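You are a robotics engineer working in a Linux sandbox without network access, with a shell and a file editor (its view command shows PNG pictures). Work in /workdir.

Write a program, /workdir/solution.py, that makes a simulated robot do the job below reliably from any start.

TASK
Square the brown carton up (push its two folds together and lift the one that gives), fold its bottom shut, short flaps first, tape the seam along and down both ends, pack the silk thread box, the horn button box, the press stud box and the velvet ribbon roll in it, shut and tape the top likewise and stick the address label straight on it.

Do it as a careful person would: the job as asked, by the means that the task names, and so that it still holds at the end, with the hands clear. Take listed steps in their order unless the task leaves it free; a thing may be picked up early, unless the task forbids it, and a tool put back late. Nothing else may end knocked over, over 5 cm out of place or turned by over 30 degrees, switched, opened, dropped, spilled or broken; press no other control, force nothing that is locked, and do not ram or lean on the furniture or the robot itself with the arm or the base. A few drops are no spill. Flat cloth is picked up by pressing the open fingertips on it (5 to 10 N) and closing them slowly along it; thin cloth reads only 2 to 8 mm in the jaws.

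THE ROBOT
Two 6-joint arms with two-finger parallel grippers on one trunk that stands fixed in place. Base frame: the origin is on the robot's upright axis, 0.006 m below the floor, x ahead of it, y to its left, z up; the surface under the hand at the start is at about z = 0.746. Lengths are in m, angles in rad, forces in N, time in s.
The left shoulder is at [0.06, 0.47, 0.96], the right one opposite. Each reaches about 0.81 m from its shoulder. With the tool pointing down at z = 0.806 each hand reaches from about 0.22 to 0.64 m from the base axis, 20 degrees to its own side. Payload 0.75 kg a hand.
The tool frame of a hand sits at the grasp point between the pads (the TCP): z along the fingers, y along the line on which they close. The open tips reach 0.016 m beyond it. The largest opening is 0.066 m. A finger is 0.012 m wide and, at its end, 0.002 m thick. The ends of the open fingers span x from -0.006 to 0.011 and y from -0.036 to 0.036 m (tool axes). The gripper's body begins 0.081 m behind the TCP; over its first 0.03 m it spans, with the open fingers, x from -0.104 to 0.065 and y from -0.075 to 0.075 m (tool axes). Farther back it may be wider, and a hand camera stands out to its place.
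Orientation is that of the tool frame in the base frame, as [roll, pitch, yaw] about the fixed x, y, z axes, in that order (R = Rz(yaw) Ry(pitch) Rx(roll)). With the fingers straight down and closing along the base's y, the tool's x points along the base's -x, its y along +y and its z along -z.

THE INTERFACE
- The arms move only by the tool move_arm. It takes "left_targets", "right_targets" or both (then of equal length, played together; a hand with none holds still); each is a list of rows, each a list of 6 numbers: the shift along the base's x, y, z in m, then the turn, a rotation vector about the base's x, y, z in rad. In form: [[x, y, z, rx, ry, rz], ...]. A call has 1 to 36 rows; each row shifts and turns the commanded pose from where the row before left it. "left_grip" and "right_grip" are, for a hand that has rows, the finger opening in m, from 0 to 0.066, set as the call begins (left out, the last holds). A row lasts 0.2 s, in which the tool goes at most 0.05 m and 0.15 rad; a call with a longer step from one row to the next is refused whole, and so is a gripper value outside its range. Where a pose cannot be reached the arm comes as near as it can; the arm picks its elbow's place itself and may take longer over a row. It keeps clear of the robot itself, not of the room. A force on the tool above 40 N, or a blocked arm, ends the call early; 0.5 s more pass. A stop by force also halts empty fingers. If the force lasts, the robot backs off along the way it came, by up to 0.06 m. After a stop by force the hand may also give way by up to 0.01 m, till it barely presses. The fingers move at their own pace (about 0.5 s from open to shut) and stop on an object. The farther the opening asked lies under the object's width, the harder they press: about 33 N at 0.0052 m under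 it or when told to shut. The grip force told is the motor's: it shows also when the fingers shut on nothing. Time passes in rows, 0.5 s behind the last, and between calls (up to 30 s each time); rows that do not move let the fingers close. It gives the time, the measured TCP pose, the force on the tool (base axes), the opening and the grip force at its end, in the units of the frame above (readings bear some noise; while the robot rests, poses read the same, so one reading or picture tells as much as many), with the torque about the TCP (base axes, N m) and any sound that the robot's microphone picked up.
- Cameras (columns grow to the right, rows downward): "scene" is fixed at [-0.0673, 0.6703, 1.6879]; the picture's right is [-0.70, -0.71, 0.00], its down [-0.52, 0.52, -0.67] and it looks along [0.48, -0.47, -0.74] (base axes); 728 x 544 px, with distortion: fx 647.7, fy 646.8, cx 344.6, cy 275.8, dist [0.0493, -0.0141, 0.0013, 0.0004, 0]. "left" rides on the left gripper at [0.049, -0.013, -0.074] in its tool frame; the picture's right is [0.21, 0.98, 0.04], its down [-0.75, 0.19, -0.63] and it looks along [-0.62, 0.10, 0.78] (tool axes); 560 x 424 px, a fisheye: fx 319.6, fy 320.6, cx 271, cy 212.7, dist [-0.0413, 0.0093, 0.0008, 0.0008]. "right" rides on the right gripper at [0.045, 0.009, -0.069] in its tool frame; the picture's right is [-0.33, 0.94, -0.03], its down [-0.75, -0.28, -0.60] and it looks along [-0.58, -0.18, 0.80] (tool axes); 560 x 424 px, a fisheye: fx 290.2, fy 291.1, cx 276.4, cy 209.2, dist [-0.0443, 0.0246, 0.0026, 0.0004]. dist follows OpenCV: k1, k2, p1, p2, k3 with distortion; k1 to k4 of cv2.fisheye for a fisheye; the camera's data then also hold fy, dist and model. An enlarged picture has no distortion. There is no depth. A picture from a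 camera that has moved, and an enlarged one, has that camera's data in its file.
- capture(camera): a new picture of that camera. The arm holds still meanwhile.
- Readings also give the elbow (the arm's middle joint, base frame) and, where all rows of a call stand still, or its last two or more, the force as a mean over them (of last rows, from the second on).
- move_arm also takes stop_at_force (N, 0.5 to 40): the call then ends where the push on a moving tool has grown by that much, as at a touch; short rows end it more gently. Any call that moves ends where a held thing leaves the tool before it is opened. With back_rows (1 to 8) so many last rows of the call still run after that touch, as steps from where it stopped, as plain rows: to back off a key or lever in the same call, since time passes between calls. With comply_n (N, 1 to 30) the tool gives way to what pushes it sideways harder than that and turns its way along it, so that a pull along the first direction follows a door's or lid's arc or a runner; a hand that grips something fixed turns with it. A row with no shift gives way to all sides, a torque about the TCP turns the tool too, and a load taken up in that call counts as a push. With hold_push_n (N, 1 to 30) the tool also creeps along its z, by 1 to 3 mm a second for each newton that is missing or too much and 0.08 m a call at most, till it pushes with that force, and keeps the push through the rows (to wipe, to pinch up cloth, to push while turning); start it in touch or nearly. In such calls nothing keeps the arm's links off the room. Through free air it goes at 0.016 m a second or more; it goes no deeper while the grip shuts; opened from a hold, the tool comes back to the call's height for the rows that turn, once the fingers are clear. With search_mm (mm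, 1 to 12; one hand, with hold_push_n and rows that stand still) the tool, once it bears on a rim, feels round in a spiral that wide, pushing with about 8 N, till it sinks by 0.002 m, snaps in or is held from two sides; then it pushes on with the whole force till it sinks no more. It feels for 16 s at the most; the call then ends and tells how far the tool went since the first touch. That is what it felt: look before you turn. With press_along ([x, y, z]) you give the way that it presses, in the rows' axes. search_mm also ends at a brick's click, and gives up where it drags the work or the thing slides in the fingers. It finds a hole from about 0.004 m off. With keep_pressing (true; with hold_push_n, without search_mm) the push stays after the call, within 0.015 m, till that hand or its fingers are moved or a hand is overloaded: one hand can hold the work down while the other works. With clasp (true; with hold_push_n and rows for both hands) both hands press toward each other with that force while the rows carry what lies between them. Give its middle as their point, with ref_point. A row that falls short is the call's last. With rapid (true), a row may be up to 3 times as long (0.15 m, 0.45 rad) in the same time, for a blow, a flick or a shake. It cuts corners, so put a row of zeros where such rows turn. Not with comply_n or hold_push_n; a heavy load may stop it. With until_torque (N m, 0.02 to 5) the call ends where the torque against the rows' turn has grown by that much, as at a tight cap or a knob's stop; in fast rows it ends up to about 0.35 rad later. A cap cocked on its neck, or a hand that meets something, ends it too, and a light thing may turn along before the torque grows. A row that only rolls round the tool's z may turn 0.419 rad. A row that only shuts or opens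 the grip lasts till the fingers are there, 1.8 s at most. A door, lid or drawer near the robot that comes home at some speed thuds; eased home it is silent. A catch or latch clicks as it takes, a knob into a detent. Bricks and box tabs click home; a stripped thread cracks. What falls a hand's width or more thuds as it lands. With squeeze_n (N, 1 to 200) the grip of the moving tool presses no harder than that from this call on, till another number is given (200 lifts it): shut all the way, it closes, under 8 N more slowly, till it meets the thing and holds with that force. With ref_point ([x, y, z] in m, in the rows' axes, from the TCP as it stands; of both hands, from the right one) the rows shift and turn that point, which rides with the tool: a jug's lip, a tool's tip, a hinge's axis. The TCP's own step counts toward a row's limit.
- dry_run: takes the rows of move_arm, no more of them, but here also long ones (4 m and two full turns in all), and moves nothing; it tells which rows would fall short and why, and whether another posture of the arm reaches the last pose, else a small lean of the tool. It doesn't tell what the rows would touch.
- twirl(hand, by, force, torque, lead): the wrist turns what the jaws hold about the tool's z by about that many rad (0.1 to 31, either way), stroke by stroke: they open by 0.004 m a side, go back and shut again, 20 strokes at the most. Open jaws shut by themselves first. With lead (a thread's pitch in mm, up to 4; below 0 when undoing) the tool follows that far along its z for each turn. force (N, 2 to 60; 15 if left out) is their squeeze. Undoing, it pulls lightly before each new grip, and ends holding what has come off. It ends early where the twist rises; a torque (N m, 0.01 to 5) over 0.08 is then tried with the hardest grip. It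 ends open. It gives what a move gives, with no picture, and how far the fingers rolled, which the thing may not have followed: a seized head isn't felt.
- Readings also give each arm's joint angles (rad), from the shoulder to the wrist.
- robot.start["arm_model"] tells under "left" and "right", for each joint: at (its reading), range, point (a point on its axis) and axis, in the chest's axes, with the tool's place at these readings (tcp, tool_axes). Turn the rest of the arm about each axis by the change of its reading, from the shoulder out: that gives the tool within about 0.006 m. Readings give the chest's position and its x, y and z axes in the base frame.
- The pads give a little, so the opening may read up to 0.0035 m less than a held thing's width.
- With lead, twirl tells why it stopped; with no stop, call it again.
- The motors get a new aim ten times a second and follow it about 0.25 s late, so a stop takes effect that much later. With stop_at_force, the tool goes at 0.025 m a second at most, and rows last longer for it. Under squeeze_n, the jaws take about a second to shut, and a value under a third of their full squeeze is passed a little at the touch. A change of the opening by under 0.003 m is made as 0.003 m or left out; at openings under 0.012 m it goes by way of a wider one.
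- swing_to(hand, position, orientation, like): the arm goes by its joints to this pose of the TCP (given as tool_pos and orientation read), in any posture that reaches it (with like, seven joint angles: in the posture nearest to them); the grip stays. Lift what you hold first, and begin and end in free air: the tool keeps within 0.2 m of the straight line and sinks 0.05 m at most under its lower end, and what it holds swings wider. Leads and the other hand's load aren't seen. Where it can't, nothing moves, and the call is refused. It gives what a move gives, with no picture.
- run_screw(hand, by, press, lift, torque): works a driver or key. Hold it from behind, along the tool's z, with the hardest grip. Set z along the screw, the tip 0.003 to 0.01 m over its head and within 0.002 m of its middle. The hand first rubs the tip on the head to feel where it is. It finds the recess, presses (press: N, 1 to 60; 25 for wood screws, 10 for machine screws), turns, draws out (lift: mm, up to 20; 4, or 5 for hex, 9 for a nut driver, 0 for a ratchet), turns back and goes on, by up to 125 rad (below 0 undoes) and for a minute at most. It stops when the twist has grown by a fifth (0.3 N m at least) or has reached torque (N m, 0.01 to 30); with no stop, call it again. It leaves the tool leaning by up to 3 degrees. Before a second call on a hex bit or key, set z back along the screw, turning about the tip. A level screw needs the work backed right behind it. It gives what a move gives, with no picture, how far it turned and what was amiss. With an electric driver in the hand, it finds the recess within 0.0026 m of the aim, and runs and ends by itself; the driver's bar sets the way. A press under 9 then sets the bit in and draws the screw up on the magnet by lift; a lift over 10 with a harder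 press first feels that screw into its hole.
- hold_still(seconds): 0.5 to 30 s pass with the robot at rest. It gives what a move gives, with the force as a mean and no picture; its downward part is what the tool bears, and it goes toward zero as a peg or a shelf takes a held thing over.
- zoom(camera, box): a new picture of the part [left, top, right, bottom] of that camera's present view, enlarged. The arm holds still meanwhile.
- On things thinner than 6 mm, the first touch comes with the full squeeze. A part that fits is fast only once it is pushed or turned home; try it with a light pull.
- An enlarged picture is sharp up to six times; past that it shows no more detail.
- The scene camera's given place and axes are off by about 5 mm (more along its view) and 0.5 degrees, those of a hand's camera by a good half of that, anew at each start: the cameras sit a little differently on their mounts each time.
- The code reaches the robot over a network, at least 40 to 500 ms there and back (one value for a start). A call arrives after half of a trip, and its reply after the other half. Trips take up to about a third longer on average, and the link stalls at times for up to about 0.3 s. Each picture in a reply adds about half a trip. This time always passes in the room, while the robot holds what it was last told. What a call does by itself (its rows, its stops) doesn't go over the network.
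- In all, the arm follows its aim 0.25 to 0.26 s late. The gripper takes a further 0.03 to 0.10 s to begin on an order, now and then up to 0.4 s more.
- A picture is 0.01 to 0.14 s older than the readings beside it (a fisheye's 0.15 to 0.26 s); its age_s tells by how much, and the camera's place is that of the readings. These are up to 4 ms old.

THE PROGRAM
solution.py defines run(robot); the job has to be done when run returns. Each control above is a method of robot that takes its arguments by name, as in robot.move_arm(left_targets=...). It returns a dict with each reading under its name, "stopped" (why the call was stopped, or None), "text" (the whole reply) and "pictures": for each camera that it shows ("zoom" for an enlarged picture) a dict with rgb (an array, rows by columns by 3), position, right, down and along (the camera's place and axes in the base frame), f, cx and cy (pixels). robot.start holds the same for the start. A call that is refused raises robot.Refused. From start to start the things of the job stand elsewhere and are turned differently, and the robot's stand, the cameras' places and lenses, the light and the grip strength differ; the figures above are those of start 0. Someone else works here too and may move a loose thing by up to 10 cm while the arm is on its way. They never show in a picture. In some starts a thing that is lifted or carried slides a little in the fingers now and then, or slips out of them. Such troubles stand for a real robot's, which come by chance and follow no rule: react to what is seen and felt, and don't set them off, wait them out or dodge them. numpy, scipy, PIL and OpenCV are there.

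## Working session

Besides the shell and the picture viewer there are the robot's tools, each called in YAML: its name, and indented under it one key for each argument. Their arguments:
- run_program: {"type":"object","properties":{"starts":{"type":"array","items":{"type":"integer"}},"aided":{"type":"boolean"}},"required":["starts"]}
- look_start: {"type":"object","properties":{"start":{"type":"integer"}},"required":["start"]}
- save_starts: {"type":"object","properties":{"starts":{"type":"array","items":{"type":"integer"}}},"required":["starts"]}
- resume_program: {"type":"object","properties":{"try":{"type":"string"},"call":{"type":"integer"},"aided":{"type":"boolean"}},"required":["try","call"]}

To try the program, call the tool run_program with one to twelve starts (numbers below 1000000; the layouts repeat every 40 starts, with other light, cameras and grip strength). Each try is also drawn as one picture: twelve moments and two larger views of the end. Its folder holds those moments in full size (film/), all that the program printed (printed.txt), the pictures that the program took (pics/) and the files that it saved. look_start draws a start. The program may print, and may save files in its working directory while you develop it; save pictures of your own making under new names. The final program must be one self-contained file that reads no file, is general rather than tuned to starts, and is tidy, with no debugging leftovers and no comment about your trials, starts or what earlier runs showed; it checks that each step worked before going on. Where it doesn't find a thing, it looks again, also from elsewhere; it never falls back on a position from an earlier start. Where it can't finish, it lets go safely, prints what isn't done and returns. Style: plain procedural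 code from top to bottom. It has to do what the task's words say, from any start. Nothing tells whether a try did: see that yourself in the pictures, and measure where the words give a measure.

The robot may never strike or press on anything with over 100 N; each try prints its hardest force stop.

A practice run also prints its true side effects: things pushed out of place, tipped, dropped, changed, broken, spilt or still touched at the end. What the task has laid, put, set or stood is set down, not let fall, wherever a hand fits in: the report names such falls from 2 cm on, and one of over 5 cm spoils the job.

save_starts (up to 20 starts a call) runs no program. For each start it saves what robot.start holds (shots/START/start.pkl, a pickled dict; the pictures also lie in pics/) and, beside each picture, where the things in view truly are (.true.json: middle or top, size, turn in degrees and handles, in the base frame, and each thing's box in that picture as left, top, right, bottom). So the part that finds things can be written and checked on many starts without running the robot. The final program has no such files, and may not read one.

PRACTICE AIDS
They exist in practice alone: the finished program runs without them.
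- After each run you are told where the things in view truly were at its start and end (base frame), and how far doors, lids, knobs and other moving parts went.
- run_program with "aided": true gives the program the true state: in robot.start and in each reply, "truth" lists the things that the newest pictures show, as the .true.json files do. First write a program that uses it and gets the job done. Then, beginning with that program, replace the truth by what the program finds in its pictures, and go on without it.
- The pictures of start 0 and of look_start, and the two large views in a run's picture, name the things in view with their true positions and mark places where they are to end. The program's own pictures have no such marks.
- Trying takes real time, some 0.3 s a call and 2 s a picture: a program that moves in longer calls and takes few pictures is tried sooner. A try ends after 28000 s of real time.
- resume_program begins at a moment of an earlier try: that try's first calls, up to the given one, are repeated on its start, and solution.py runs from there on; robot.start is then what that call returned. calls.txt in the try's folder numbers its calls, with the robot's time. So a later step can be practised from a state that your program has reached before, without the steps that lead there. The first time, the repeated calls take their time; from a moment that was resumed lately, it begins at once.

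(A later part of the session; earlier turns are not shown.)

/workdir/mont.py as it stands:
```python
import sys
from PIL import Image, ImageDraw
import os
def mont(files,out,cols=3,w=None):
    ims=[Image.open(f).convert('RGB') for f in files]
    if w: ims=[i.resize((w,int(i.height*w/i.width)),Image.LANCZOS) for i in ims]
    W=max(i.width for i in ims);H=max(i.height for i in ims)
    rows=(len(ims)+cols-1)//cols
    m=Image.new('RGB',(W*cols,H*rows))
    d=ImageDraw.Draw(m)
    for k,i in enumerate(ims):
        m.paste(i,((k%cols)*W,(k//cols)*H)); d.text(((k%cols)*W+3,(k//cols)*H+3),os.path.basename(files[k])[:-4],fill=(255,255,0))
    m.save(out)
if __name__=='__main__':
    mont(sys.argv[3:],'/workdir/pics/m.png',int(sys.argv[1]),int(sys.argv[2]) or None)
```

```bash
cd /workdir && sed -n 860,1213p src/5_job.py
```

```text
    grip("right", 0.02)
    go("right", *lifted_off(*lowering[-1]), step=0.015)
    note_carton(np.r_[S["place"][0][:2], S["board"][0][2] + LID], S["place"][1], [0, 0, 0, 10])
    S["taped"] = False


def open_up():
    """Crease all four flaps outward, so that a hand will fit inside."""
    index = {"left": 0, "right": 2}

    def way(side, option, part=1.0):
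        return pinch_way(index[side], option[1:], option[0] * part)

    centre_carton()
    if max(S["flaps"][::2]) > -15:
        options = {"left": product((-65, -58, -50, -44), (0.03, 0.05, 0.01, -0.01, 0.02), (40, 30, 50, 20, 35), (1, -1)),
                   "right": product((-65, -58), (0, -0.03, 0.03), (-30, -40, -50, -15), (1, -1))}
        plan = choose_pair("open the long flaps", options, way,
                           lambda side, option: margin(side, way(side, option), 0.02, skip=[FLAPS[index[side]]]), 0.036, 0.008)
        ways = {side: way(side, plan[side]) for side in SIDES}
        pinch(ways)
        move(**{side: ways[side][2:] for side in SIDES}, turn=0.07)
        wait(6)
        release({side: way(side, plan[side], 0.55) for side in SIDES})
        note_flaps({index[side]: plan[side][0] / 2 for side in SIDES})
        centre_carton()
    if max(S["flaps"][1::2]) > -15:
        bend_short_flaps(-55)
        centre_carton()
    if max(S["flaps"]) > -10:
        raise Trouble("the top flaps don't stay open")


def fetch(name):
    """Get one of the goods into the right hand."""
    if not handy("right", name, 26) and (handy("left", name) or not handy("right", name)):
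        hand_over("left", name)
    pick("right", name)


def packing_way(name, across, along):
    """The right hand's poses down into a quarter of the carton, leaning toward the middle."""
    c, k = S["carton"]

    def way(y, m):
        p, m = lowered("right", c + k @ [across * 0.035, along * y, 2 * CARD - LID], m)
        return [(p - k[:, 1] * along * back + Z * up, m) for back, up in ((0.015, 0.19), (0.015, 0.09), (0.005, 0.05), (0, 0.015), (0, 0))]

    ways = (way(y, k @ spin(Y, -across * bank) @ spin(X, along * pitch) @ spin(Z, turn) @ S["held"]["right"][0][1].T)
            for y, pitch, bank, turn in product((0.044, 0.04), (10, 5, 15, 0, 20, -8, -16), (15, 12, 18, 21), (90, -90)))
    return choose(f"pack the {name}", ways, lambda poses: margin("right", poses, width("right") + 0.008, touch=("board",)), 0.01, -0.004)


def pack(name, *quarter):
    """Set one of the goods down on the carton's floor, unless it is in there."""
    find_goods()
    rest("right")
    find_carton("right")
    if distance(S["room"][name][0][0][None], [tube_block(*S["carton"])]) > -0.01:
        if np.linalg.norm((S["carton"][0] - S["place"][0])[:2]) > 0.04:
            centre_carton()
        fetch(name)
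        travel("right", packing_way(name, *quarter))
        find_carton()
        way = packing_way(name, *quarter)
        travel("right", way)
        move(right=way[1:3], step=0.02)
        settle("right")
        move(right=way[3:], step=0.008)
        if pose("right")[0][2] < way[-1][0][2] + 0.012:
            let_go("right", name)
        move(right=way[3::-1], step=0.015)
        if S["load"]["right"]:
            raise Trouble(f"the {name} doesn't get down to the carton's floor")
    del S["room"][name]
    S["packed"].append(name)


# ---------------------------------------------------------------- the label

def peeling_way(tilt, turn, roll):
    """The left hand's poses to the label's free end, and up with it."""
    o, b = S["label"]
    p, m = o - b[:, 0] * 0.043, b @ spin(Y, tilt) @ tool(90, turn, roll)
    return [(p - m[:, 2] * 0.04 + Z * 0.05, m), (p - m[:, 2] * 0.035, m), (p, m), (p + Z * 0.04 - b[:, 0] * 0.012, m), (p + Z * 0.11, m)]


def laying_ways(turn, roll):
    """Ways for the left hand to lay the label along the seam, and to slip off it."""
    c, k = S["carton"]
    for tilt in (35, 42, 50, 28):
        m = k @ spin(Z, -90) @ spin(Y, tilt) @ tool(90, turn, roll)
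        yield [(c + k @ [0, y, LID + z], m) for y, z in ((0.055, 0.11), (0.055, 0.06), (0.055, 0.016), (0.1, 0.022), (0.13, 0.07))]


def laying_margin(way):
    return margin("left", way, 0.012, touch=CARTON)


def peel_label():
    """Peel the label off its feeder with the left hand."""
    def room(option):
        return min(margin("left", peeling_way(*option), 0.024, touch=("label", "feeder")), max(map(laying_margin, laying_ways(*option[1:]))))

    centre_carton()
    watch("left", S["label"][0], 0.3)
    find_label()
    option = choose("take the label", ((tilt, turn, roll) for turn, tilt, roll in product((0, -15, 15, -30), (20, 28, 36), (90, -90))), room)
    way = peeling_way(*option)
    travel("left", way, 0.024)
    go("left", *way[1])
    settle("left")
    go("left", *way[2], step=0.006)
    grip("left", 0.0, squeeze_n=200)
    move(left=way[3:], step=0.005)
    if label_at(*S["label"], ["right"], ("label", "feeder")) is not None:
        raise Trouble("the label has stayed on its feeder")
    S["room"]["label"], S["label grip"] = [], option[1:]
    hold("left", "label", [block(way[-1][0], S["label"][1] @ spin(Y, option[0] + 15), (0, -38, -10), (105, 38, 10))])


def stick_label():
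    """Lay the label along the seam with the left hand, and press it on with the right."""
    c, k = S["carton"]

    def dab(y, m):
        return [(c + k @ [0, y, LID + z], m) for z in (0.04, -0.01, 0.04)]

    if S["load"]["left"]:
        way = choose("lay the label on", laying_ways(*S["label grip"]), laying_margin)
        travel("left", way)
        settle("left")
        move(left=way[1:3], step=0.006)
        hold("left", "label")
    m = choose("press the label on", (k @ tool(*v) for v in product((20, 30, 10), (90, 60, 120, 30), (0, 180, 90, -90))),
               lambda m: margin("right", dab(-0.01, m)[:2], touch=CARTON, beside=resting("left")))
    travel("right", dab(-0.01, m), 0.0)
    if S["load"]["left"]:
        pin("right", c + k @ [0, -0.01, LID], m, 8)
        grip("left", 0.012)
        hold("left")
        move(left=way[3:], step=0.005)
        unpin("right")
    rest("left")
    for y in (0.015, 0.04, 0.06, -0.035):
        move(right=dab(y, m), step=0.01)
    see_carton()
    c, k = S["carton"]
    turn = label_at(c + k @ [0, 0.012, LID], k @ spin(Z, 90), SIDES, CARTON)
    if turn is None or abs(turn) > 10:
        raise Trouble("the label doesn't lie straight on the carton")


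# ---------------------------------------------------------------- the steps
# Each step begins with a look, so that it can be tried again, and ends with a check.

def prepare():
    for side in SIDES:
        take_up(side)
    survey()


def take_stock():
    o, b = S["board"]
    S["gun"], S["label"] = (o + b @ [0, -0.32, 0], b @ spin(Z, 10)), (o + b @ [0.08, 0.3, 0.075], b)
    watch("left", o + b @ [0, 0.3, 0], 0.33, tilts=(0, 10, 20))
    watch("right", S["gun"][0], 0.33, tilts=(0, 10, 20))
    find_gun()
    find_label()
    find_goods()
    S["home"], S["place"] = S["gun"], work_place()
    S["other places"] = [beside_place(*by) for by in ((-0.045, 0), (0.045, 0), (0, 12), (0, -12))]


def lay_out():
    """Bring the flat carton to where both hands have room at its folds."""
    find_flat()
    find_goods()
    for _ in range(4):
        goal, S["tilt"] = flat_place()
        make_room(goal, S["tilt"])
        if goal is S["flat"]:
            break
        slide(flat_block(*S["flat"])[0] + Z * 0.006, flat_way(goal))
        rest("right")
        find_flat()


def erect():
    for _ in range(2):
        if S["lifted"]:
            rest("left", "right")
            if abs(find_lying()[2]) < 35:
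                return
        else:
            lay_out()
        square_up()
    raise Trouble("the carton has sprung back")


def stand():
    if "carton" not in S:
        rest("left", "right")
        stand_up(*find_lying())


def stiffen():
    """Crease the short flaps. They then give more easily than the open tube shears or slides."""
    centre_carton()
    for i in (1, 3):
        if S["flaps"][i] < 12:
            crease(i)
            centre_carton()
    if min(S["flaps"][1::2]) < 8:
        raise Trouble("the short flaps haven't taken a crease")


def shut_flaps():
    """Fold the upper flaps shut, and see that the left hand has a finger well on each of the long ones."""
    centre_carton()
    if is_shut():
        hold_seam()
    else:
        if min(S["flaps"][1::2]) < 45 and S["flaps"][0] < 25:
            bend_short_flaps(105)
            centre_carton()
            if min(S["flaps"][1::2]) < 35:
                stiffen()
                raise Trouble("the short flaps don't stay in")
        fold_shut()
    rest("right")
    find_carton("right")
    (c, k), (p, m) = S["carton"], pose("left")
    tips = np.abs((p - c + np.outer([-0.034, 0.034], m[:, 1])) @ k)
    if tips[:, 0].min() < 0.012 or np.any(tips[:, 1:] > [0.099, LID + 0.012]) or not is_shut():
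        raise Trouble("the flaps aren't held flat")


def seal(aside):
    """Fold the upper flaps shut and tape them."""
    if not S["taped"]:
        shut_flaps()
        if not attempt(take_gun, hands=["right"]):
            raise Trouble("the tape gun can't be taken")
        tape()
        put_gun_back(aside)
    see_carton()
    found = np.nan
    for turn in (0, 60, 80):
        watch("right", S["carton"][0], 0.38, turn)
        found = np.fmax(found, seen_tape(look(*SIDES, at=S["carton"][0])))
        if np.all(found >= 0.1):
            break
    if np.nanmin(found) < 0.07:
        S["taped"] = False
        raise Trouble("the tape has a gap")


def upend():
    centre_carton()
    turn_over()


def tidy_gun(aside):
    """See that the gun lies about this far to the right of its first place."""
    goal = gun_place(aside) if aside else S["home"]
    see_gun()
    for _ in range(4):
        if gun_near(goal, 0.03, 18):
            return
        drag_gun(goal)
    raise Trouble("the tape gun is out of its place")


STEPS = [("finding the board", prepare), ("finding the things", take_stock), ("squaring the carton up", erect),
         ("standing it up", stand), ("creasing the short flaps", stiffen),
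         ("shutting and taping the bottom", seal, 0.07), ("putting the tape gun aside", tidy_gun, 0.07),
         ("turning the carton over", upend), ("opening the top", open_up),
         *((f"packing the {name}", pack, name, *place) for name, place in zip(GOODS, ((1, 1), (-1, 1), (-1, -1), (1, -1)))),
         ("shutting and taping the top", seal, 0.0), ("peeling the label off", peel_label), ("sticking it on", stick_label),
         ("putting the tape gun in its place", tidy_gun, 0.0)]


def draw_back(side):
    """Take a hand a little away from whatever it is near."""
    p, m = aim(side)
    ways = [[(p + by * part, m) for part in (0.3, 0.6, 1)] for by in (
        Z * up - m[:, 2] * back for up, back in ((0, 0), (0.03, 0.06), (0.07, 0.03), (0.1, 0), (0, 0.08), (0.18, 0)))]
    move(**{side: choose("draw back", ways, lambda way: margin(side, way[-1:], width(side), beside=resting(other(side))), least=-0.9)}, step=0.012)


def free_hand(side):
    """Put down what a hand holds, or note where it has dropped that, and take the hand clear. The label stays in it."""
    wait(1)
    load, gripping = S["load"][side], width(side) > 0.0008 and S["reply"][side + "_grasp_force"] > 4
    if side in S["pinned"]:
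        unpin(side)
    if load in ("gun", *GOODS) and gripping:
        draw_back(side)
        if load == "gun":
            return put_gun_back(0.0)
        return set_down(side, load, board_spots(lambda p: np.linalg.norm(p - aim(side)[0])), lambda: True)
    if load in GOODS:
        let_go(side, load)
    elif load == "gun":
        c, k, _ = moved(S["held"][side], *pose(side))[0]
        note_lying_gun(ground(c), spin(Z, heading_of(k[:, 0])))
        hold(side)
        return see_gun()
    elif load == "carton" and gripping:
        shift(side, -Z * 0.04, step=0.006)
    if load != "label":
        hold(side)
        if gripping:
            grip(side, min(0.066, width(side) + 0.016))
    draw_back(side)


def succeeds(step, *args):
    try:
        step(*args)
        return True
    except Exception as trouble:
        print("Trouble:", trouble if isinstance(trouble, Trouble) else repr(trouble))
        S["cramped"] = isinstance(trouble, Cramped)
        return False


def attempt(step, *args, hands=SIDES[::-1]):
    """Try a step a few times. After each failure the hands put down what they hold;
    if they lacked room, the carton is given another work place."""
    for _ in range(5):
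        if succeeds(step, *args):
            return True
        if S["cramped"] and "carton" in S and "left" in hands:
            S["place"], *S["other places"] = *S["other places"], S["place"]
        if not all([any(succeeds(free_hand, side) for _ in range(4)) for side in hands]):
            break
    return False


def run(robot):
    S.clear()
    S.update(robot=robot, reply=robot.start, room={}, load=dict.fromkeys(SIDES), held={side: [] for side in SIDES}, packed=[], pinned={},
             lifted=False, taped=False)
    note_errors(np.zeros(42))
    for side in SIDES:
        reset_aim(side)
    for i, (_, *step) in enumerate(STEPS):
        if not attempt(*step):
            for side in SIDES[::-1] if "place" in S else ():
                succeeds(rest, side)
            print("Not done:", ", ".join(what for what, *_ in STEPS[i:]))
            return
```

```bash
cd /workdir && sed -n 1,440p src/4_sight.py
```

```text
# ---------------------------------------------------------------- cameras
# S["errors"] has, for each camera, its shift and turn on its mount; for a hand's camera there follow
# its arm's joint offsets and the shift and turn of that arm's base.

PART = {"left": slice(0, 18), "right": slice(18, 36), "scene": slice(36, 42)}
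ARM_SPREAD = np.array([3, 3, 3, 4, 4, 4, 15, 7, 7, 35, 30, 30, 3, 2, 2, 5, 6, 1]) / 1000
ERROR_SPREAD = np.r_[ARM_SPREAD, ARM_SPREAD, [0.007] * 3, [0.009] * 3]
STRAY = np.repeat([0.0007, 0.002], 3)


def note_errors(errors):
    S["errors"] = errors
    for side in SIDES:
        e = errors[PART[side]]
        ZERO[side], BASE[side] = e[6:12], (SHOULDER[side] + e[12:15], rot(e[15:]))


def placed(camera, errors):
    """A camera with the place and axes that follow from these errors."""
    name, (p, m), (o, b) = camera["name"], camera["mount"], (np.zeros(3), np.eye(3))
    e = errors[PART[name]]
    if name in SIDES:
        o, b = chain(camera["joints"] + e[6:12], SHOULDER[name] + e[12:15], rot(e[15:]))[2:]
    return dict(camera, position=o + b @ (p + e[:3]), axes=b @ rot(e[3:6]) @ m)


def prepared(name, picture):
    """A picture with its camera's true place, its slopes of brightness, and what the robot hides in it."""
    p, m = np.array(picture["position"]), np.column_stack([picture[axis] for axis in ("right", "down", "along")])
    camera = dict(picture, name=name, mount=(p, m), robot=STAND + [upper_arm(side, joints(side)) for side in SIDES])
    free = np.ones(picture["rgb"].shape[:2], np.float32)
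    for side in SIDES:
        if side != name:
            camera["robot"] += arm_blocks(side, joints(side), width(side))
            continue
        o, b = as_read(side, joints(side))
        camera.update(mount=((p - o) @ b, b.T @ m), joints=joints(side) - ZERO[side])
        for finger in np.split(fingers(width(side)), 2):
            cv2.fillConvexPoly(free, cv2.convexHull(project(dict(camera, axes=m), o + finger @ b.T).astype(np.int32)), 0)
    camera["free"] = cv2.erode(free, np.ones((13, 13)), borderValue=0)
    camera["shade"] = np.log(cv2.GaussianBlur(np.float32(picture["rgb"]), (0, 0), 1.0) + 15)
    camera["slopes"] = [cv2.Sobel(camera["shade"], -1, *order) / 8 * camera["free"][..., None] for order in ((1, 0), (0, 1))]
    return placed(camera, S["errors"])


def look(*names, at=None, span=0.2):
    """New pictures of these cameras, and an enlarged one of the scene round a point if it is in view."""
    wait(0.5)
    cameras = [prepared(name, S["robot"].capture(camera=name)["pictures"][name]) for name in names]
    if at is not None:
        scene = S["scene"]
        size, middle = np.array(scene["free"].shape[::-1]), project(scene, at)
        half = size / size[1] * min(size[1] / 2, span * scene["f"] / np.linalg.norm(at - scene["position"]))
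        if np.all(middle > 0) and np.all(middle < size):
            middle = np.clip(middle, half, size - half)
            box = np.r_[middle - half, middle + half].astype(int).tolist()
            cameras.append(prepared("scene", S["robot"].zoom(camera="scene", box=box)["pictures"]["zoom"]))
    return cameras


def project(camera, points):
    x, y, z = np.moveaxis((points - camera["position"]) @ camera["axes"], -1, 0)
    k = camera.get("dist")
    if camera.get("model") == "fisheye":
        r = np.hypot(x, y) + 1e-12
        t = np.minimum(np.arctan2(r, z), 1.5)
        s = t * (1 + k[0] * t ** 2 + k[1] * t ** 4 + k[2] * t ** 6 + k[3] * t ** 8) / r
        x, y = x * s, y * s
    else:
        x, y = x / np.maximum(z, 1e-3), y / np.maximum(z, 1e-3)
        if k is not None:
            r = np.minimum(x * x + y * y, 1.2)
            s = 1 + k[0] * r + k[1] * r ** 2 + k[4] * r ** 3
            x, y = x * s + 2 * k[2] * x * y + k[3] * (r + 2 * x * x), y * s + k[2] * (r + 2 * y * y) + 2 * k[3] * x * y
    return np.stack([camera["cx"] + camera["f"] * x, camera["cy"] + camera.get("fy", camera["f"]) * y], -1)


def sample(image, pixels):
    return cv2.remap(image, pixels.astype(np.float32), None, cv2.INTER_LINEAR)


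# ---------------------------------------------------------------- fitting edges to pictures
# Edges are an array of short strokes, each a pair of points.

RED, BLUE = 0, 2


def strokes(*chains):
    """Edges along chains of corners, which are given in mm."""
    found = []
    for corners in map(np.array, chains):
        for a, b in zip(corners, corners[1:]):
            n = max(1, round(np.linalg.norm(b - a) / 7))
            found.append((a + np.outer((np.arange(n) + 0.5) / n, b - a))[:, None] + np.outer([0, 1], unit(b - a)))
    return np.vstack(found) / 1000


def hidden(eye, points, blocks):
    """Which points lie behind blocks."""
    if not blocks:
        return np.zeros(len(points), bool)
    c, m, half = (np.array(v) for v in zip(*blocks))
    start, ray = (eye - c[:, None]) @ m, (points - eye) @ m + 1e-12
    ends = (-half[:, None] - start) / ray, (half[:, None] - start) / ray
    enter, leave = np.minimum(*ends).max(-1), np.maximum(*ends).min(-1)
    return ((enter < leave) & (leave > 0) & (enter < 1 - 0.007 / np.linalg.norm(points - eye, axis=1))).any(0)


def in_view(camera, points, blocks):
    free = sample(camera["free"], project(camera, points)[None])[0] > 0.9
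    return free & ~hidden(camera["position"], points, [*blocks, *camera["robot"]])


def trace(camera, edges):
    """Where strokes lie in a picture, and their normals there."""
    pixels, ahead = project(camera, edges).swapaxes(0, 1)
    return pixels, (ahead - pixels)[:, ::-1] * [-1, 1] / np.linalg.norm(ahead - pixels, axis=1, keepdims=True)


def crossings(camera, pixels, normals, reach, rising):
    """How clearly an edge crosses each normal, from 0 to 1, at each pixel within reach.
    If a colour channel is named as rising, it must get brighter along the normal."""
    places = pixels[:, None] + normals[:, None] * np.arange(-reach, reach + 1)[:, None]
    gx, gy = (sample(slope, places) for slope in camera["slopes"])
    nx, ny = normals.T[..., None, None]
    across, along = gx * nx + gy * ny, gy * nx - gx * ny
    steep = np.abs(across).max(-1) if rising is None else across[..., rising]
    clear = np.maximum(steep - 1.5 * np.abs(along).max(-1), 0) * (steep >= ndimage.maximum_filter1d(steep, 3))
    return clear / (clear + (0.04 if rising else 0.012))


def fit(model, mean, cov, rising=None, rounds=3):
    """Bring edges onto those in the pictures. model(values) lists (camera, edges, hiding blocks) for each picture;
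    mean and cov tell what is known of the values. Gives the new mean and cov, and how clearly each stroke was found."""
    root, random, n = np.linalg.cholesky(cov), np.random.default_rng(0), len(mean)
    u, info, found = np.zeros(n), np.eye(n), np.zeros(1)
    for scope, thin in ((1, 3), (0.3, 1), (0.1, 1))[:rounds]:
        views, *nudged = (model(mean + root @ (u + d)) for d in np.vstack([np.zeros(n), np.eye(n) * 0.01]))
        rows, traced = [], []
        for i, (camera, edges, blocks) in enumerate(views):
            seen = np.flatnonzero(in_view(camera, edges[::thin, 0], blocks)) * thin
            if len(seen):
                pixels, normals = trace(camera, edges[seen])
                rows.append(np.column_stack([((project(v[i][0], v[i][1][seen, 0]) - pixels) * normals).sum(1) * 100 for v in nudged]))
                traced.append((camera, pixels, normals))
        if not rows:
            break
        slope = np.vstack(rows)
        reach = int(min(90, 8 + 2.5 * scope * np.percentile(np.linalg.norm(slope, axis=1), 90)))
        clear = np.vstack([crossings(*t, reach, rising) for t in traced])
        peaks = np.argsort(-clear)[:, :8]
        clear, peaks = np.take_along_axis(clear, peaks, 1), peaks - reach
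        steps, each = np.arange(-reach, reach + 1)[:, None], np.arange(len(slope))
        tries = random.normal(0, scope, (2000, n)) * np.linspace(0, 1.6, 2000)[:, None] ** 0.5

        def look_up(table):
            return table[each, np.clip(np.rint(tries @ slope.T), -reach, reach).astype(int) + reach]

        for blur, keep in ((reach / 10 + 1.5, 40), (reach / 25 + 1.5, 16), (1.2, 8)):
            near = clear[:, None] * np.exp(-0.5 * np.float32((peaks[:, None] - steps) / blur) ** 2)
            pull, weight = np.take_along_axis(peaks, near.argmax(2), 1), near.max(2)
            weight[:, [0, -1]] = 0
            for _ in range(4):
                tries = tries[np.argsort(((tries + u) ** 2).sum(1) - 2 * look_up(weight).sum(1))[:keep]]
                weighted = look_up(weight)[:, None] * slope.T / (2 * blur) ** 2
                infos = weighted @ slope + np.eye(n)
                tries = np.linalg.solve(infos, weighted @ look_up(pull)[..., None] - u[:, None])[..., 0]
        u, info, found = u + tries[0], infos[0], look_up(weight)[0]
    return mean + root @ u, root @ np.linalg.inv(info) @ root.T, found


def oblong(x, y, z, middle=(0, 0)):
    return [(middle[0] + i * x, middle[1] + j * y, z) for i, j in ((1, 1), (-1, 1), (-1, -1), (1, -1), (1, 1))]


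def circle(radius, z, middle=(0, 0)):
    return [(middle[0] + radius * math.cos(a), middle[1] + radius * math.sin(a), z) for a in np.linspace(0, 2 * np.pi, 37)]


def put(edges, o, m):
    return o + edges @ m.T


# These two have the dark board to their left. The flat carton is counted from the middle of its left fold.
BOARD_EDGES = strokes(oblong(*BOARD * 1000, 0), oblong(*BOARD * 1000, -12))
FLAT_EDGES = strokes([(126, -4, 6), (126, -146, 8)], [(126.5, -154, 13), (126.5, -356, 13)], [(0, 1.5, 7), (46, 1.5, 7)],
                     [(54, -2.3, 7.5), (120, -2.3, 7.5)], [(120, -357, 13), (54, -357, 13)], [(46, -361, 12.5), (0, -361, 12.5)],
                     [(120, -147.3, 12.5), (54, -147.3, 12.5)], [(54, -152.6, 13), (120, -152.6, 13)])
FLAT_EDGES = np.vstack([FLAT_EDGES, FLAT_EDGES[:, ::-1] * [-1, 1, 1]])


def standing(v):
    """A place and level axes from x, y, z and a turn."""
    return np.array(v[:3]), rot(Z * v[3])


def best_fit(model, seeds, cov, rising=None):
    """The best fit from several first guesses."""
    fits = sorted((fit(model, seed, cov, rising, 1) for seed in seeds), key=lambda f: -(f[2] - 0.2).sum())
    return max((fit(model, f[0], cov, rising) for f in fits[:3]), key=lambda f: (f[2] - 0.2).sum())


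def match(views):
    """How well edges lie on those in the pictures as they are. Of strokes that cover each other only one counts."""
    total = 0.0
    for camera, edges, blocks in views:
        seen = in_view(camera, edges[:, 0], blocks)
        if seen.any():
            pixels, normals = trace(camera, edges[seen])
            i, j = KDTree(pixels).query_pairs(7, output_type="ndarray").T
            covered = j[(j - i > 3) & (np.abs(((pixels[i] - pixels[j]) * normals[i]).sum(1)) < 3) & (np.abs((normals[i] * normals[j]).sum(1)) > 0.95)]
            gains = crossings(camera, pixels, normals, 3, None)[:, 1:-1].max(1) - 0.25
            total += gains.sum() - gains[np.unique(covered)].clip(0).sum()
    return total


# ---------------------------------------------------------------- finding things
# A shape gives a thing's edges and blocks from its x, y, z, turn and further values.
# A hue is a direction in the plane of red against green and blue against green.

EYE, GAZE = np.array([0.045, 0, -0.087]), unit([-0.45, 0, 0.9])
HUES = dict(zip(GOODS, np.array([(0.22, 0.3), (-0.24, -0.33), (-0.12, 0.26), (0.8, -0.15)])))
CREAM = np.array([0.04, -0.11])
GOOD_RESTS = (np.eye(3), spin(X, 180), spin(X, 90), np.array([Y, Z, X]))
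HUB = np.array([0.036, 0.0087, 0.027])
GUN_FACE = strokes(circle(54.2, 54.3, HUB * 1000), circle(37.8, 54.3, HUB * 1000), oblong(65, 11, 42.8, (-87, -17.7)))
GUN_EDGES = np.vstack([GUN_FACE, strokes(circle(54.2, 4, HUB * 1000)[2:17], circle(12, 55, ROLLER * 1000)[::4], oblong(65, 11, 13.5, (-87, -17.7)),
                                         [(138, -47, 1), (70, 23, 1), (-39, 23, 1), (-39, -33, 1), (135, -54, 1)])])
GUN_CORES = [block(np.zeros(3), np.eye(3), (-151, -28, 16), (-23, -7, 41)),
             *((HUB, spin(Z, turn), np.array([0.039, 0.039, 0.025])) for turn in (0, 30, 60))]
GUN_RESTS = (np.eye(3), spin(Y, -21.3) @ spin(X, -90), spin(Y, -6.7) @ spin(X, 90), spin(Y, -4.3) @ spin(X, -179.9))
LABEL_EDGES = strokes(oblong(57, 38, 0))
FLAP_EDGES = [strokes([(0, -y, 4), (0, -y, 75), (0, y, 75), (0, y, 4)]) for y in (104, 74)]
WALL_EDGES = [[strokes([(1, -y, z), (1, y, z), (1, y, -low), (1, -y, -low)]) for y, z, low in walls]
              for walls in (((107, 50.5, 52), (77, 46.5, 50)), ((107, 50.5, 125.5), (77, 46.5, 123)))]


def watch(side, target, far, turn=0, tilts=(20, 10, 30, 0)):
    """Take a free hand to where its camera sees a point from its own side."""
    heading = heading_of(target - SHOULDER[side]) + turn
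    poses = ((target - m @ (EYE + GAZE * (far + more)), m) for more in (0, 0.06, -0.06, 0.12) for m in (
        tool(tilt, heading + swing, 0) for swing, tilt in product((0, 20, -20, 40, -40), tilts)))
    travel(side, [choose("look", poses, lambda at: margin(side, [at], 0.066, beside=resting(other(side))))], 0.066)


def rest(*sides):
    """Take hands out of the way, to where they overlook the work place."""
    for side in sides:
        watch(side, S["place"][0] + Z * 0.02, 0.55 if side == "left" else 0.38)


def chroma(camera, points):
    shade = sample(camera["shade"], project(camera, points))
    return shade[..., ::2] - shade[..., 1:2] - S["cast"][camera["name"]]


def tinted(camera, points, hue):
    tint = chroma(camera, points)
    return tint @ unit(hue) > np.maximum(0.45 * np.linalg.norm(hue), 0.9 * np.linalg.norm(tint, axis=2))


def coloured_spots(cameras, hue, around, blocks):
    """The likeliest places, level with a point and round it, of a cream top on something that has a hue; and those of that hue alone."""
    def peaks(image, votes, most):
        found = (image == ndimage.maximum_filter(image, 7)) & (votes > 0.001)
        return list(grid[found][np.argsort(-votes[found])[:most]])

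    grid = around + np.moveaxis(np.mgrid[-0.3:0.3:0.005, -0.6:0.6:0.005, :1], 0, -1)[:, :, 0]
    cream, tint = np.zeros((2, *grid.shape[:2]))
    for camera in cameras:
        seen = in_view(camera, grid.reshape(-1, 3), blocks).reshape(tint.shape)
        bright = sample(camera["shade"], project(camera, grid))[..., 1] > np.percentile(camera["shade"][..., 1], 99) - 0.5
        cream += seen & bright & (np.linalg.norm(chroma(camera, grid) - CREAM, axis=2) < 0.16)
        tint += seen & ~bright & tinted(camera, grid, hue)
    cream, blobs = (ndimage.gaussian_filter(image, 3.5) - ndimage.gaussian_filter(image, 8) for image in (cream, tint))
    return peaks(cream, cream * np.minimum(ndimage.gaussian_filter(tint, 5), 0.1), 4), peaks(blobs, blobs - 0.1, 2)


def round_about(mean):
    return [np.r_[mean[:4] + [x, y, 0, turn], mean[4:]] for x, y, turn in
            product(np.arange(-0.09, 0.1, 0.045), np.arange(-0.09, 0.1, 0.045), (-0.25, 0, 0.25))]


def shown(cameras, shape, blocks):
    """The model of a shape in pictures, among other blocks."""
    def model(v):
        edges, own = shape(v)
        return [(camera, edges, [*own, *blocks]) for camera in cameras]
    return model


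def looks(what, target, *sides, span=0.2):
    """Pictures of a place: first from where the hands are, then with these free hands taken elsewhere."""
    yield look(*SIDES, at=target, span=span)
    for far, turn in ((0.3, 0), (0.36, 40), (0.42, -40)):
        for side in sides:
            watch(side, target, far + 0.12 * (len(sides) - 1) * (side == "left"), turn)
        yield look(*SIDES, at=target, span=span + 0.1)
    raise Trouble(f"the {what} can't be found")


def locate(what, shape, mean, spread, least, own, *sides, rising=None):
    """Fit a shape where it is thought to be, or else round about; own names its blocks in the room."""
    for cameras in looks(what, shape(mean)[0].mean((0, 1)), *sides):
        for seeds in ([mean], round_about(mean)):
            v, _, found = best_fit(shown(cameras, shape, blocks_but("leaflet", "board", *own)), seeds, np.diag(spread) ** 2, rising)
            if found.mean() > least and len(found) > 30:
                return v


def table_model(cameras, flat):
    """The board, and the flat carton if asked, as the cameras see them. The values are the errors,
    the board's place and turn, the carton's x, y and turn, and a stray shift and turn of the camera."""
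    def model(v):
        edges = [put(BOARD_EDGES, *standing(v[42:46]))] + [put(FLAT_EDGES, *standing(v[[46, 47, 44, 48]]))] * flat
        errors = v[:42] + np.tile(np.r_[v[49:], np.zeros(12)], 3)[:42]
        board = block(*standing(v[42:46]), (-179, -429, -12), (179, 429, 0))
        return [(placed(camera, errors), np.vstack(edges), [board]) for camera in cameras]
    return model


def find_board():
    """First values for the table's model, from a look over the whole table."""
    middle = np.array([0.45, -0.2, 0.752])
    cov = np.diag(np.r_[ERROR_SPREAD, 0.025, 0.025, 0.01, 0.05, 0.02, 0.02, 0.08, STRAY] ** 2)
    watch("left", middle + Y * 0.25, 0.45, tilts=(0, 10))
    watch("right", middle - Y * 0.05, 0.5, -30, (0, 10))
    for cameras in looks("board with the flat carton", middle, *SIDES, span=1):
        seeds = (np.r_[S["errors"], middle + [x, y, 0], turn, np.zeros(9)] for x, y, turn in
                 product(np.arange(-0.09, 0.1, 0.06), np.arange(-0.3, 0.25, 0.06), np.arange(-0.3, 0.31, 0.12)))
        v = best_fit(table_model(cameras, False), seeds, cov, RED)[0]
        o, b = standing(v[42:46])
        seeds = (np.r_[v[:46], seed[[0, 1, 3]], v[49:]] for seed in round_about(np.r_[o + b[:, 1] * 0.18, v[45]]))
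        v, _, found = best_fit(table_model(cameras, True), seeds, cov, RED)
        if found.mean() > 0.45:
            return np.r_[S["errors"], v[42:]], cov, cameras


def viewing_poses(side):
    """A round of very different postures in which a hand's camera sees the flat carton."""
    o, k = S["flat"]
    random, found = np.random.default_rng(1), []
    for _ in range(3000):
        m = tool(*random.uniform([0, -180, -180], [85, 180, 180]))
        p = o - k[:, 1] * random.uniform(*((0, 0.1) if side == "left" else (0.1, 0.3))) - m @ (EYE + GAZE * random.uniform(0.27, 0.42))
        if len(found) < 60 and (m @ GAZE)[2] < -0.6 and p[2] > o[2] + 0.13 and margin(side, [(p, m)], 0.066, beside=resting(other(side))) > 0.02:
            found.append(postures(side, [(p, m)])[1][0])
    picked = [S[side]["q"]]
    for _ in range(9):
        picked.append(max(found, key=lambda q: np.linalg.norm((q - picked) * [2, 2, 2, 1, 1, 0.5], axis=1).min()))
    return [forward(side, q)[2:] for q in sorted(picked[1:], key=lambda q: q[5])]


def survey():
    """Find the board, and learn the errors of cameras and arms from many views of it."""
    def note_table():
        note_errors(v[:42])
        o, b = S["board"] = standing(v[42:46])
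        S["flat"] = standing(v[[46, 47, 44, 48]])
        S["room"].update(board=[block(o, b, (-200, -600, -100), (600, 600, 0))],
                         leaflet=[block(o + b @ [0.2, 0, -0.012], b @ spin(Y, 30), (0, -280, 0), (100, 340, 300))])

    def learn(cameras):
        new = fit(table_model(cameras, True), np.r_[v[:49], 0 * STRAY], block_diag(cov[:49, :49], np.diag(STRAY ** 2)), RED)
        return new[:2] if new[2].mean() > 0.35 else (v, cov)

    note_errors(np.zeros(42))
    S["scene"] = prepared("scene", S["robot"].start["pictures"]["scene"])
    S["room"] = {"board": [block(np.zeros(3), np.eye(3), (200, -900, 600), (900, 600, 850))]}
    v, cov, cameras = find_board()
    for camera in cameras[1::-1]:
        v, cov = learn([camera])
    note_table()
    o, b = S["board"]
    for side in SIDES[::-1]:
        travel(other(side), [(SHOULDER[other(side)] * [5, 1.2, 1.1], tool(0, 0, 0))])
        for i, at in enumerate(viewing_poses(side)):
            travel(side, [at])
            own, *enlarged = look(side, at=None if i % 3 else o + b[:, 1] * (i - 3) * 0.09, span=0.25)
            v, cov = learn([own])
            cameras += enlarged
    v, cov = learn(cameras[2:])
    note_table()
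    S["scene"], *cameras = (placed(camera, v) for camera in (S["scene"], *cameras[:3]))
    bare = put(strokes(oblong(160, 410, 0))[:, 0], *S["board"])
    S["cast"] = dict.fromkeys(PART, 0)
    for camera in cameras:
        S["cast"][camera["name"]] = np.median(chroma(camera, bare[None, in_view(camera, bare, [])])[0], axis=0)


def values(o, m):
    return np.r_[o, heading_of(m[:, 1]) * DEG - np.pi / 2]


def find_flat():
    S["flat"] = standing(locate("flat carton", lambda v: (put(FLAT_EDGES, *standing(v)), []), values(*S["flat"]),
                                [0.015, 0.015, 0.0005, 0.08], 0.45, CARTON, "right", rising=RED))
    S["room"]["walls"] = [flat_block(*S["flat"])]


def resting_gun(spot, axes):
    """The place of the gun with these axes, when it touches the ground and its hub is over a spot."""
    return np.r_[(spot - axes @ HUB)[:2], spot[2] + 0.001 - (GUN_EDGES @ axes[2]).min()], axes


def red_handles(cameras, around, axes):
    """The likeliest places and turns of the gun round a point, by the red of its handle and hub."""
    spots, turns = around + np.mgrid[-0.3:0.3:0.015, -0.3:0.3:0.015, :1].reshape(3, -1).T, np.arange(0, 6.2, 0.2)
    marks = np.array([HUB, *((x, -0.018, 0.029) for x in (*np.linspace(-0.03, -0.145, 6), -0.18))])
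    points = spots[:, None] + np.vstack([put(marks, *resting_gun(np.zeros(3), rot(Z * turn) @ axes)) for turn in turns])
    votes = sum(chroma(camera, points) @ [1, 0.7] > 0.4 for camera in cameras).reshape(-1, 8) @ ([1] * 7 + [-2])
    return [np.r_[ground(spots[i // len(turns)]), turns[i % len(turns)]] for i in np.argsort(-votes)[:30]]


def find_gun():
    """Find the tape gun: flat where it was, or else in any way that it can come to rest."""
    def fitted(axes, seeds, tilt):
        def shape(v):
            place = resting_gun(v[:3], rot(Z * v[3]) @ rot([*v[4:], 0]) @ axes)
            return put(GUN_EDGES, *place), moved(GUN_CORES, *place)

        v, _, found = best_fit(shown(cameras, shape, blocks_but("leaflet", "board", "gun")), [np.r_[seed, 0, 0] for seed in seeds],
                               np.diag([0.015, 0.015, 0.002, 0.1, tilt, tilt]) ** 2)
        return found, resting_gun(ground(v[:3]), rot(Z * v[3]) @ axes)

    g, k = S["gun"]
    hub = ground(g + k @ HUB)
    for cameras in looks("tape gun", g + Z * 0.05, "right"):
        found, place = fitted(np.eye(3), [values(hub, k)], 0.001)
        if found.mean() < 0.58:
            found, place = max((fitted(axes, red_handles(cameras, hub, axes), 0.05) for axes in GUN_RESTS), key=lambda f: (f[0] - 0.2).sum())
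        if found.mean() > 0.45 and len(found) > 60:
            return note_lying_gun(*place)


def find_roller():
    """See how the tape gun sits in the jaws. Gives its shift and turn there."""
    def shape(v):
```

```bash
cd /workdir && sed -n 440,599p src/4_sight.py; cat vt.py | head -80
```

```text
    def shape(v):
        return put(put(GUN_FACE, *gun_in_jaws(v)), *pose("right")), moved(moved(GUN_CORES[1:], *gun_in_jaws(v)), *pose("right"))

    held, S["held"]["right"] = S["held"]["right"], []
    model = shown(look("right", at=pose("right")[0] - Z * 0.07), shape, [])
    S["held"]["right"] = held
    for shifts, swivels in (([0], range(-18, 19, 6)), (np.arange(-0.024, 0.025, 0.012), range(-40, 41, 10))):
        v, _, found = best_fit(model, [np.r_[x, 0, z, Y * swivel * DEG] for x, z, swivel in product(shifts, shifts, swivels)],
                               np.diag([0.004, 0.001, 0.004, 0.02, 0.06, 0.02]) ** 2)
        if found.mean() > 0.55:
            note_gun(*gun_in_jaws(v))
            return v
    raise Trouble("the tape gun can't be seen in the hand")


def label_shape(v):
    return put(LABEL_EDGES[:, ::-1], *standing(v)), []


def label_at(o, m, sides, under):
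    """By how many degrees the label is turned from these axes, if it is seen at about this place."""
    model = shown(look(*sides, at=o), label_shape, blocks_but("leaflet", "board", *under))
    v, _, found = fit(model, values(o, m), np.diag([0.012, 0.012, 0.001, 0.1]) ** 2, BLUE)
    return heading_of(standing(v)[1][:, 0] @ m) if found.mean() > 0.48 and len(found) > 20 else None


def find_label():
    S["label"] = standing(locate("address label", label_shape, values(*S["label"]),
                                 [0.015, 0.015, 0.001, 0.08], 0.45, ["label", "feeder"], "left", rising=BLUE))
    S["room"].update(feeder=[block(*S["label"], (-38, -60, -75), (85, 60, 1))], label=[block(*S["label"], (-58, -38, -3), (57, 38, 2))])


def good_outline(name):
    """Half sizes, edges, a line round the coloured sides, and the solid parts of one of the goods, about its middle."""
    x, y, z = half = np.array(GOODS[name]) / 2
    if "roll" in name:
        return (half / 1000, strokes(circle(x, z), circle(x, -z)), strokes(circle(x, 0)),
                [(spin(Z, turn), half * [0.72, 0.72, 1] / 1000) for turn in (0, 30, 60)])
    top, bottom = oblong(x, y, z), oblong(x, y, -z)
    return (half / 1000, strokes(top, oblong(0.9 * x, 0.73 * y, z), bottom, *zip(bottom[1:], top[1:])), strokes(oblong(x, y, 0)),
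            [(np.eye(3), half / 1000)])


def find_good(name, side):
    """Find one of the goods by its colours and fit its outline: upright, or else tilted or on another face."""
    def fitted(spot, rest, turns, tilt, fewest):
        def lying(v):
            return v[:3], rot([*v[5:], 0]) @ rot(Z * v[3]), np.abs(rest) @ half * v[4]

        def shape(v):
            c, k, _ = lying(v)
            return put(edges * v[4], c, k @ rest), moved([(0 * Z, m, size * v[4]) for m, size in cores], c, k @ rest)

        seeds = [np.r_[ground(spot) + Z * (np.abs(rest[2]) @ half), turn, 1, 0, 0] for turn in turns]
        spread = [0.01, 0.01, 0.002 + 0.02 * tilt, 0.15 if len(turns) > 1 else 0.001, 0.04, tilt, tilt]
        v, _, found = best_fit(shown(cameras, shape, blocks), seeds, np.diag(spread) ** 2)
        points = put(waist[:, 0] * v[4], v[:3], lying(v)[1] @ rest)
        hued = np.concatenate([tinted(camera, points[None], HUES[name])[0, in_view(camera, points, blocks + shape(v)[1])] for camera in cameras])
        known = hued.sum() > 1 + 0.2 * len(hued) or any(np.linalg.norm((c - v[:3])[:2]) < 0.015 for c in last)
        return (found - 0.3).sum() * (known and found.mean() > 0.57 and len(found) > fewest), lying(v)

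    half, edges, waist, cores = good_outline(name)
    last = [c for c, _, _ in S["room"].pop(name, [])]
    around = ground(last[0] if last else S["label"][0] - X * 0.08) + Z * 2 * half[2]
    blocks = blocks_but("leaflet", "board")
    for cameras in looks(name, around, side):
        tops, blobs = coloured_spots(cameras, HUES[name], around, blocks)
        upright = (fitted(spot, np.eye(3), np.arange(0, 3, 9 if "roll" in name else 0.4), 0.001, 30) for spot in tops + last)
        others = (fitted(spot, rest, np.arange(0, 6.2, 0.4), 0.15, 85) for spot, rest in product(blobs + tops[:1] + last, GOOD_RESTS))
        score, place = next((found for found in upright if found[0]), None) or max(others, key=lambda found: found[0], default=(0, None))
        if score:
            S["room"][name] = [place]
            return


def find_goods():
    """Find those of the goods whose places aren't known."""
    for name in GOODS:
        if name not in S["room"] and name not in S["packed"]:
            find_good(name, "left")


def tube_shape(c, k, shear, flaps, bottom_open):
    """Edges and thin blocks of the carton with its upper flaps at these angles."""
    edges, blocks = [], []
    for i, angle in enumerate(flaps):
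        o, m = wall_frame(c, k, i, shear)
        hinge, axes = o + m[:, 2] * HINGE[i % 2], m @ spin(Y, -angle)
        wide, high = 1000 * HALF[1 - i % 2], 1000 * HINGE[i % 2]
        edges += [put(FLAP_EDGES[i % 2], hinge, axes), put(WALL_EDGES[bottom_open][i % 2], o, m)]
        blocks += [block(hinge, axes, (-0.2, 4 - wide, 1), (0.2, wide - 4, 73)),
                   block(o, m, (-0.2, -wide, -high - 73 * bottom_open), (0.2, wide, high))]
    return np.vstack(edges), blocks


def find_lying():
    """Find the opened carton as it lies on its lower long wall."""
    o, k = S["flat"]

    def lying(v):
        c, m = standing(v)
        return c + m @ spin(X, -v[4]) @ Z * HALF[0], m @ spin(Y, -90), v[4]

    def shape(v):
        return tube_shape(*lying(v), v[5:], True)

    seeds = [np.r_[values(o + k @ [0, y - HALF[1], CARD / 2], k), shear, 0, 0, 0, 0]
             for y, shear in product(np.arange(-0.08, 0.09, 0.04), range(-15, 91, 15))]
    for cameras in looks("opened carton", lying(seeds[0])[0] + k[:, 1] * 0.08, *SIDES):
        v, _, found = best_fit(shown(cameras, shape, blocks_but("leaflet", "board", *CARTON)), seeds,
                               np.diag([0.02, 0.02, 0.0005, 0.12, 8, 4, 4, 4, 4]) ** 2)
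        if found.mean() > 0.35:
            c, m = standing(v)
            S["flat"] = c + m @ [0, HALF[1], -CARD / 2], m
            S["room"]["walls"] = [flat_block(*S["flat"]), *shape(v)[1]]
            return lying(v)


def find_carton(*free):
    """Find the standing carton and the angles of its upper flaps."""
    c, k = S["carton"]
    bottom_open = bool(c[2] - S["board"][0][2] > 0.09)
    spread = np.array([0.015, 0.015, 0.0005, 0.1, 6 if bottom_open else 1, *(1 if angle > 85 else 10 for angle in S["flaps"])])
    mean = np.r_[values(c, k), S["shear"], S["flaps"]]
    for cameras in looks("carton", c + Z * 0.02, *free):
        model = shown(cameras, lambda v: tube_shape(*standing(v), v[4], v[5:], bottom_open), blocks_but("leaflet", "board", *CARTON))
        for seeds in ([mean], round_about(mean)):
            v = best_fit(model, seeds, np.diag(spread) ** 2)[0]
            for i in () if S["taped"] else (7, 5, 6, 8):
                v[i] = max([v[i], *range(-78, 95, 2)], key=lambda angle: match(model(np.r_[v[:i], angle, v[i + 1:]]))
                           - (0.4 if mean[i] > 80 else 0.05) * min(abs(angle - mean[i]), 40))
            v, _, found = fit(model, v, np.diag(np.r_[spread[:5] / 3, 2, 2, 2, 2]) ** 2)
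            if found.mean() > 0.35:
                return note_carton(np.r_[v[:2], c[2]], standing(v)[1], [90] * 4 if S["taped"] else v[5:], v[4])


def gun_in_jaws(v):
    """The gun's place and axes in the hand, once it has shifted and turned about the pads."""
    axes = rot(v[3:]) @ GUN_GRASP.T
    return v[:3] - TIP - axes @ (HANDLE - GUN_GRASP @ TIP), axes


def note_gun(g, axes):
    S["roller"], S["room"]["gun"] = (g + axes @ ROLLER, axes), []
    S["load"]["right"], S["held"]["right"] = "gun", gun_blocks(g, axes)


def seen_tape(cameras):
    """How much more orange than the card beside it the seam is, from 30 mm down one end to as far down the other."""
    c, k = S["carton"]
    end = HALF[1] + CARD / 2
    stops = [(sign * end, LID - down, sign * Y) for sign, down in product((-1, 1), (0.012, 0.03))]
    stops += [(y, LID, Z) for y in np.linspace(-0.095, 0.095, 11)]
    found = []
    for y, z, normal in stops:
        points = c + np.array([(x, y, z) for x in (-0.01, -0.005, 0.005, 0.01, -0.055, -0.045, 0.045, 0.055)]) @ k.T
        tints = [chroma(camera, points[None])[0] @ [0.5, -0.85] for camera in cameras
                 if unit(camera["position"] - points[0]) @ k @ normal > 0.25 and in_view(camera, points, blocks_but("leaflet", "board", *CARTON)).all()]
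        found.append(max((tint[:4].mean() - tint[4:].mean() for tint in tints), default=np.nan))
    return np.array(found)
import pickle,glob,sys,json,time,os
for _f in sorted(glob.glob('/workdir/src/*.py')): exec(compile(open(_f).read(),_f,'exec'))
np.set_printoptions(precision=2,suppress=True,linewidth=200)
def rdir(run): return glob.glob(f'/workdir/runs/{run}' + ('' if 'start' in run else '*'))[0]
def states(run):
    f=open(rdir(run)+'/state.pkl','rb'); o={}
    while True:
        try: i,d=pickle.load(f); o[i]=d
        except EOFError: return o
def loadpic(f):
    c=json.load(open(f[:-4]+'.json')); c={k:(np.array(v) if isinstance(v,list) else v) for k,v in c.items()}
    c['rgb']=cv2.imread(f)[:,:,::-1].copy(); return c
def draw(views,scale=1,col=(0,255,0),ims=None):
    out=[]
    for i,(c,e,b) in enumerate(views):
        im=ims[i] if ims else cv2.resize((255*(c['rgb']/255.)**0.7).astype(np.uint8),None,fx=scale,fy=scale)
        s=in_view(c,e[:,0],b)
        for u in (project(c,e[s,0])+0.5)*scale-0.5: cv2.circle(im,tuple(np.rint(u*16).astype(int).tolist()),14,col,-1,cv2.LINE_AA,4)
        out.append(im)
    return out
def tile(ims,cols=3,w=None):
    w=w or ims[0].shape[1]; ims=[cv2.resize(i,(w,round(i.shape[0]*w/i.shape[1])),interpolation=cv2.INTER_AREA) for i in ims]; h=max(i.shape[0] for i in ims)
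    o=np.zeros((h*-(-len(ims)//cols),w*cols,3),np.uint8)
    for j,i in enumerate(ims): o[j//cols*h:j//cols*h+i.shape[0],j%cols*w:(j%cols+1)*w]=i
    cv2.imwrite('/workdir/pics/m.png',o[:,:,::-1])
def shot(s):
    r=pickle.load(open(f'/workdir/shots/{s}/start.pkl','rb')); T={}
    for f in glob.glob(f'/workdir/shots/{s}/pics/*.true.json'):
        t=json.load(open(f)); T.update({x['name']:x for x in (t if isinstance(t,list) else t['things'])})
    S.update(reply=r,T=T,held={h:[] for h in SIDES}); note_errors(np.zeros(42))
    return [prepared(n,p) for n,p in r['pictures'].items()]
def tb():
    b=S['T']['black project board']; return np.r_[np.array(b['centre'])+Z*0.006,(b['yaw']+90)*DEG]
def tour(run):
    st=states(run); pics=[l.split() for l in open(rdir(run)+'/printed.txt') if l.startswith('PIC')]
    files=[f for f in sorted(glob.glob(rdir(run)+'/pics/*.png')) if '000_' not in f and 'scene' not in f][-len(pics):]
    def get(j):
        d=st[int(pics[j][1])]; S.update(reply=d['reply'],T=d['T']); return prepared(pics[j][2],loadpic(files[j]))
    return get
def ortho(c,o,m,xr,yr,z,res=0.5):
    y,x=np.mgrid[yr[1]:yr[0]:-res,xr[0]:xr[1]:res]; im=sample((255*(c['rgb']/255.)**.7).astype(np.uint8),project(c,o+np.stack([x,y,x*0+z],-1)@m.T/1000))
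    for gx in range(-(-xr[0]//20)*20,xr[1],20):
        u=int((gx-xr[0])/res); cv2.putText(im,str(gx),(u-10,10),0,0.35,(255,255,0),1)
        for gy in range(-(-yr[0]//20)*20,yr[1],20):
            v=int((yr[1]-gy)/res); cv2.drawMarker(im,(u,v),(0,255,255),cv2.MARKER_CROSS,4); cv2.putText(im,str(gy),(1,v+3),0,0.35,(255,255,0),1)
    return im
def cams(run,call,*files):
    st=states(run); S.update(st[call]); note_errors(S['errors'])
    return [prepared(f.split('_')[1].replace('zoom','scene'),loadpic(f'{rdir(run)}/pics/{f}.png')) for f in files]
def at_call(run,call,n=3):
    """the cameras of the n pictures taken up to this call"""
    calls=[int(l.split()[0]) for l in open(rdir(run)+'/calls.txt') if l.split()[-1] in('capture','zoom')]
    files=[os.path.basename(f)[:-4] for f in sorted(glob.glob(rdir(run)+'/pics/*.png'),key=lambda f:int(os.path.basename(f).split('_')[0])) if '/000_' not in f]
    m=list(zip(calls[::-1],files[::-1]))[::-1]
    return cams(run,call,*[f for c,f in m if c<=call][-n:])
S['taped']=False
```

```bash
cd /workdir && python3 mont.py 1 1400 runs/116_start65/v188_lying.jpg runs/116_start65/v232_lying.jpg
```

```text
(no output)
```

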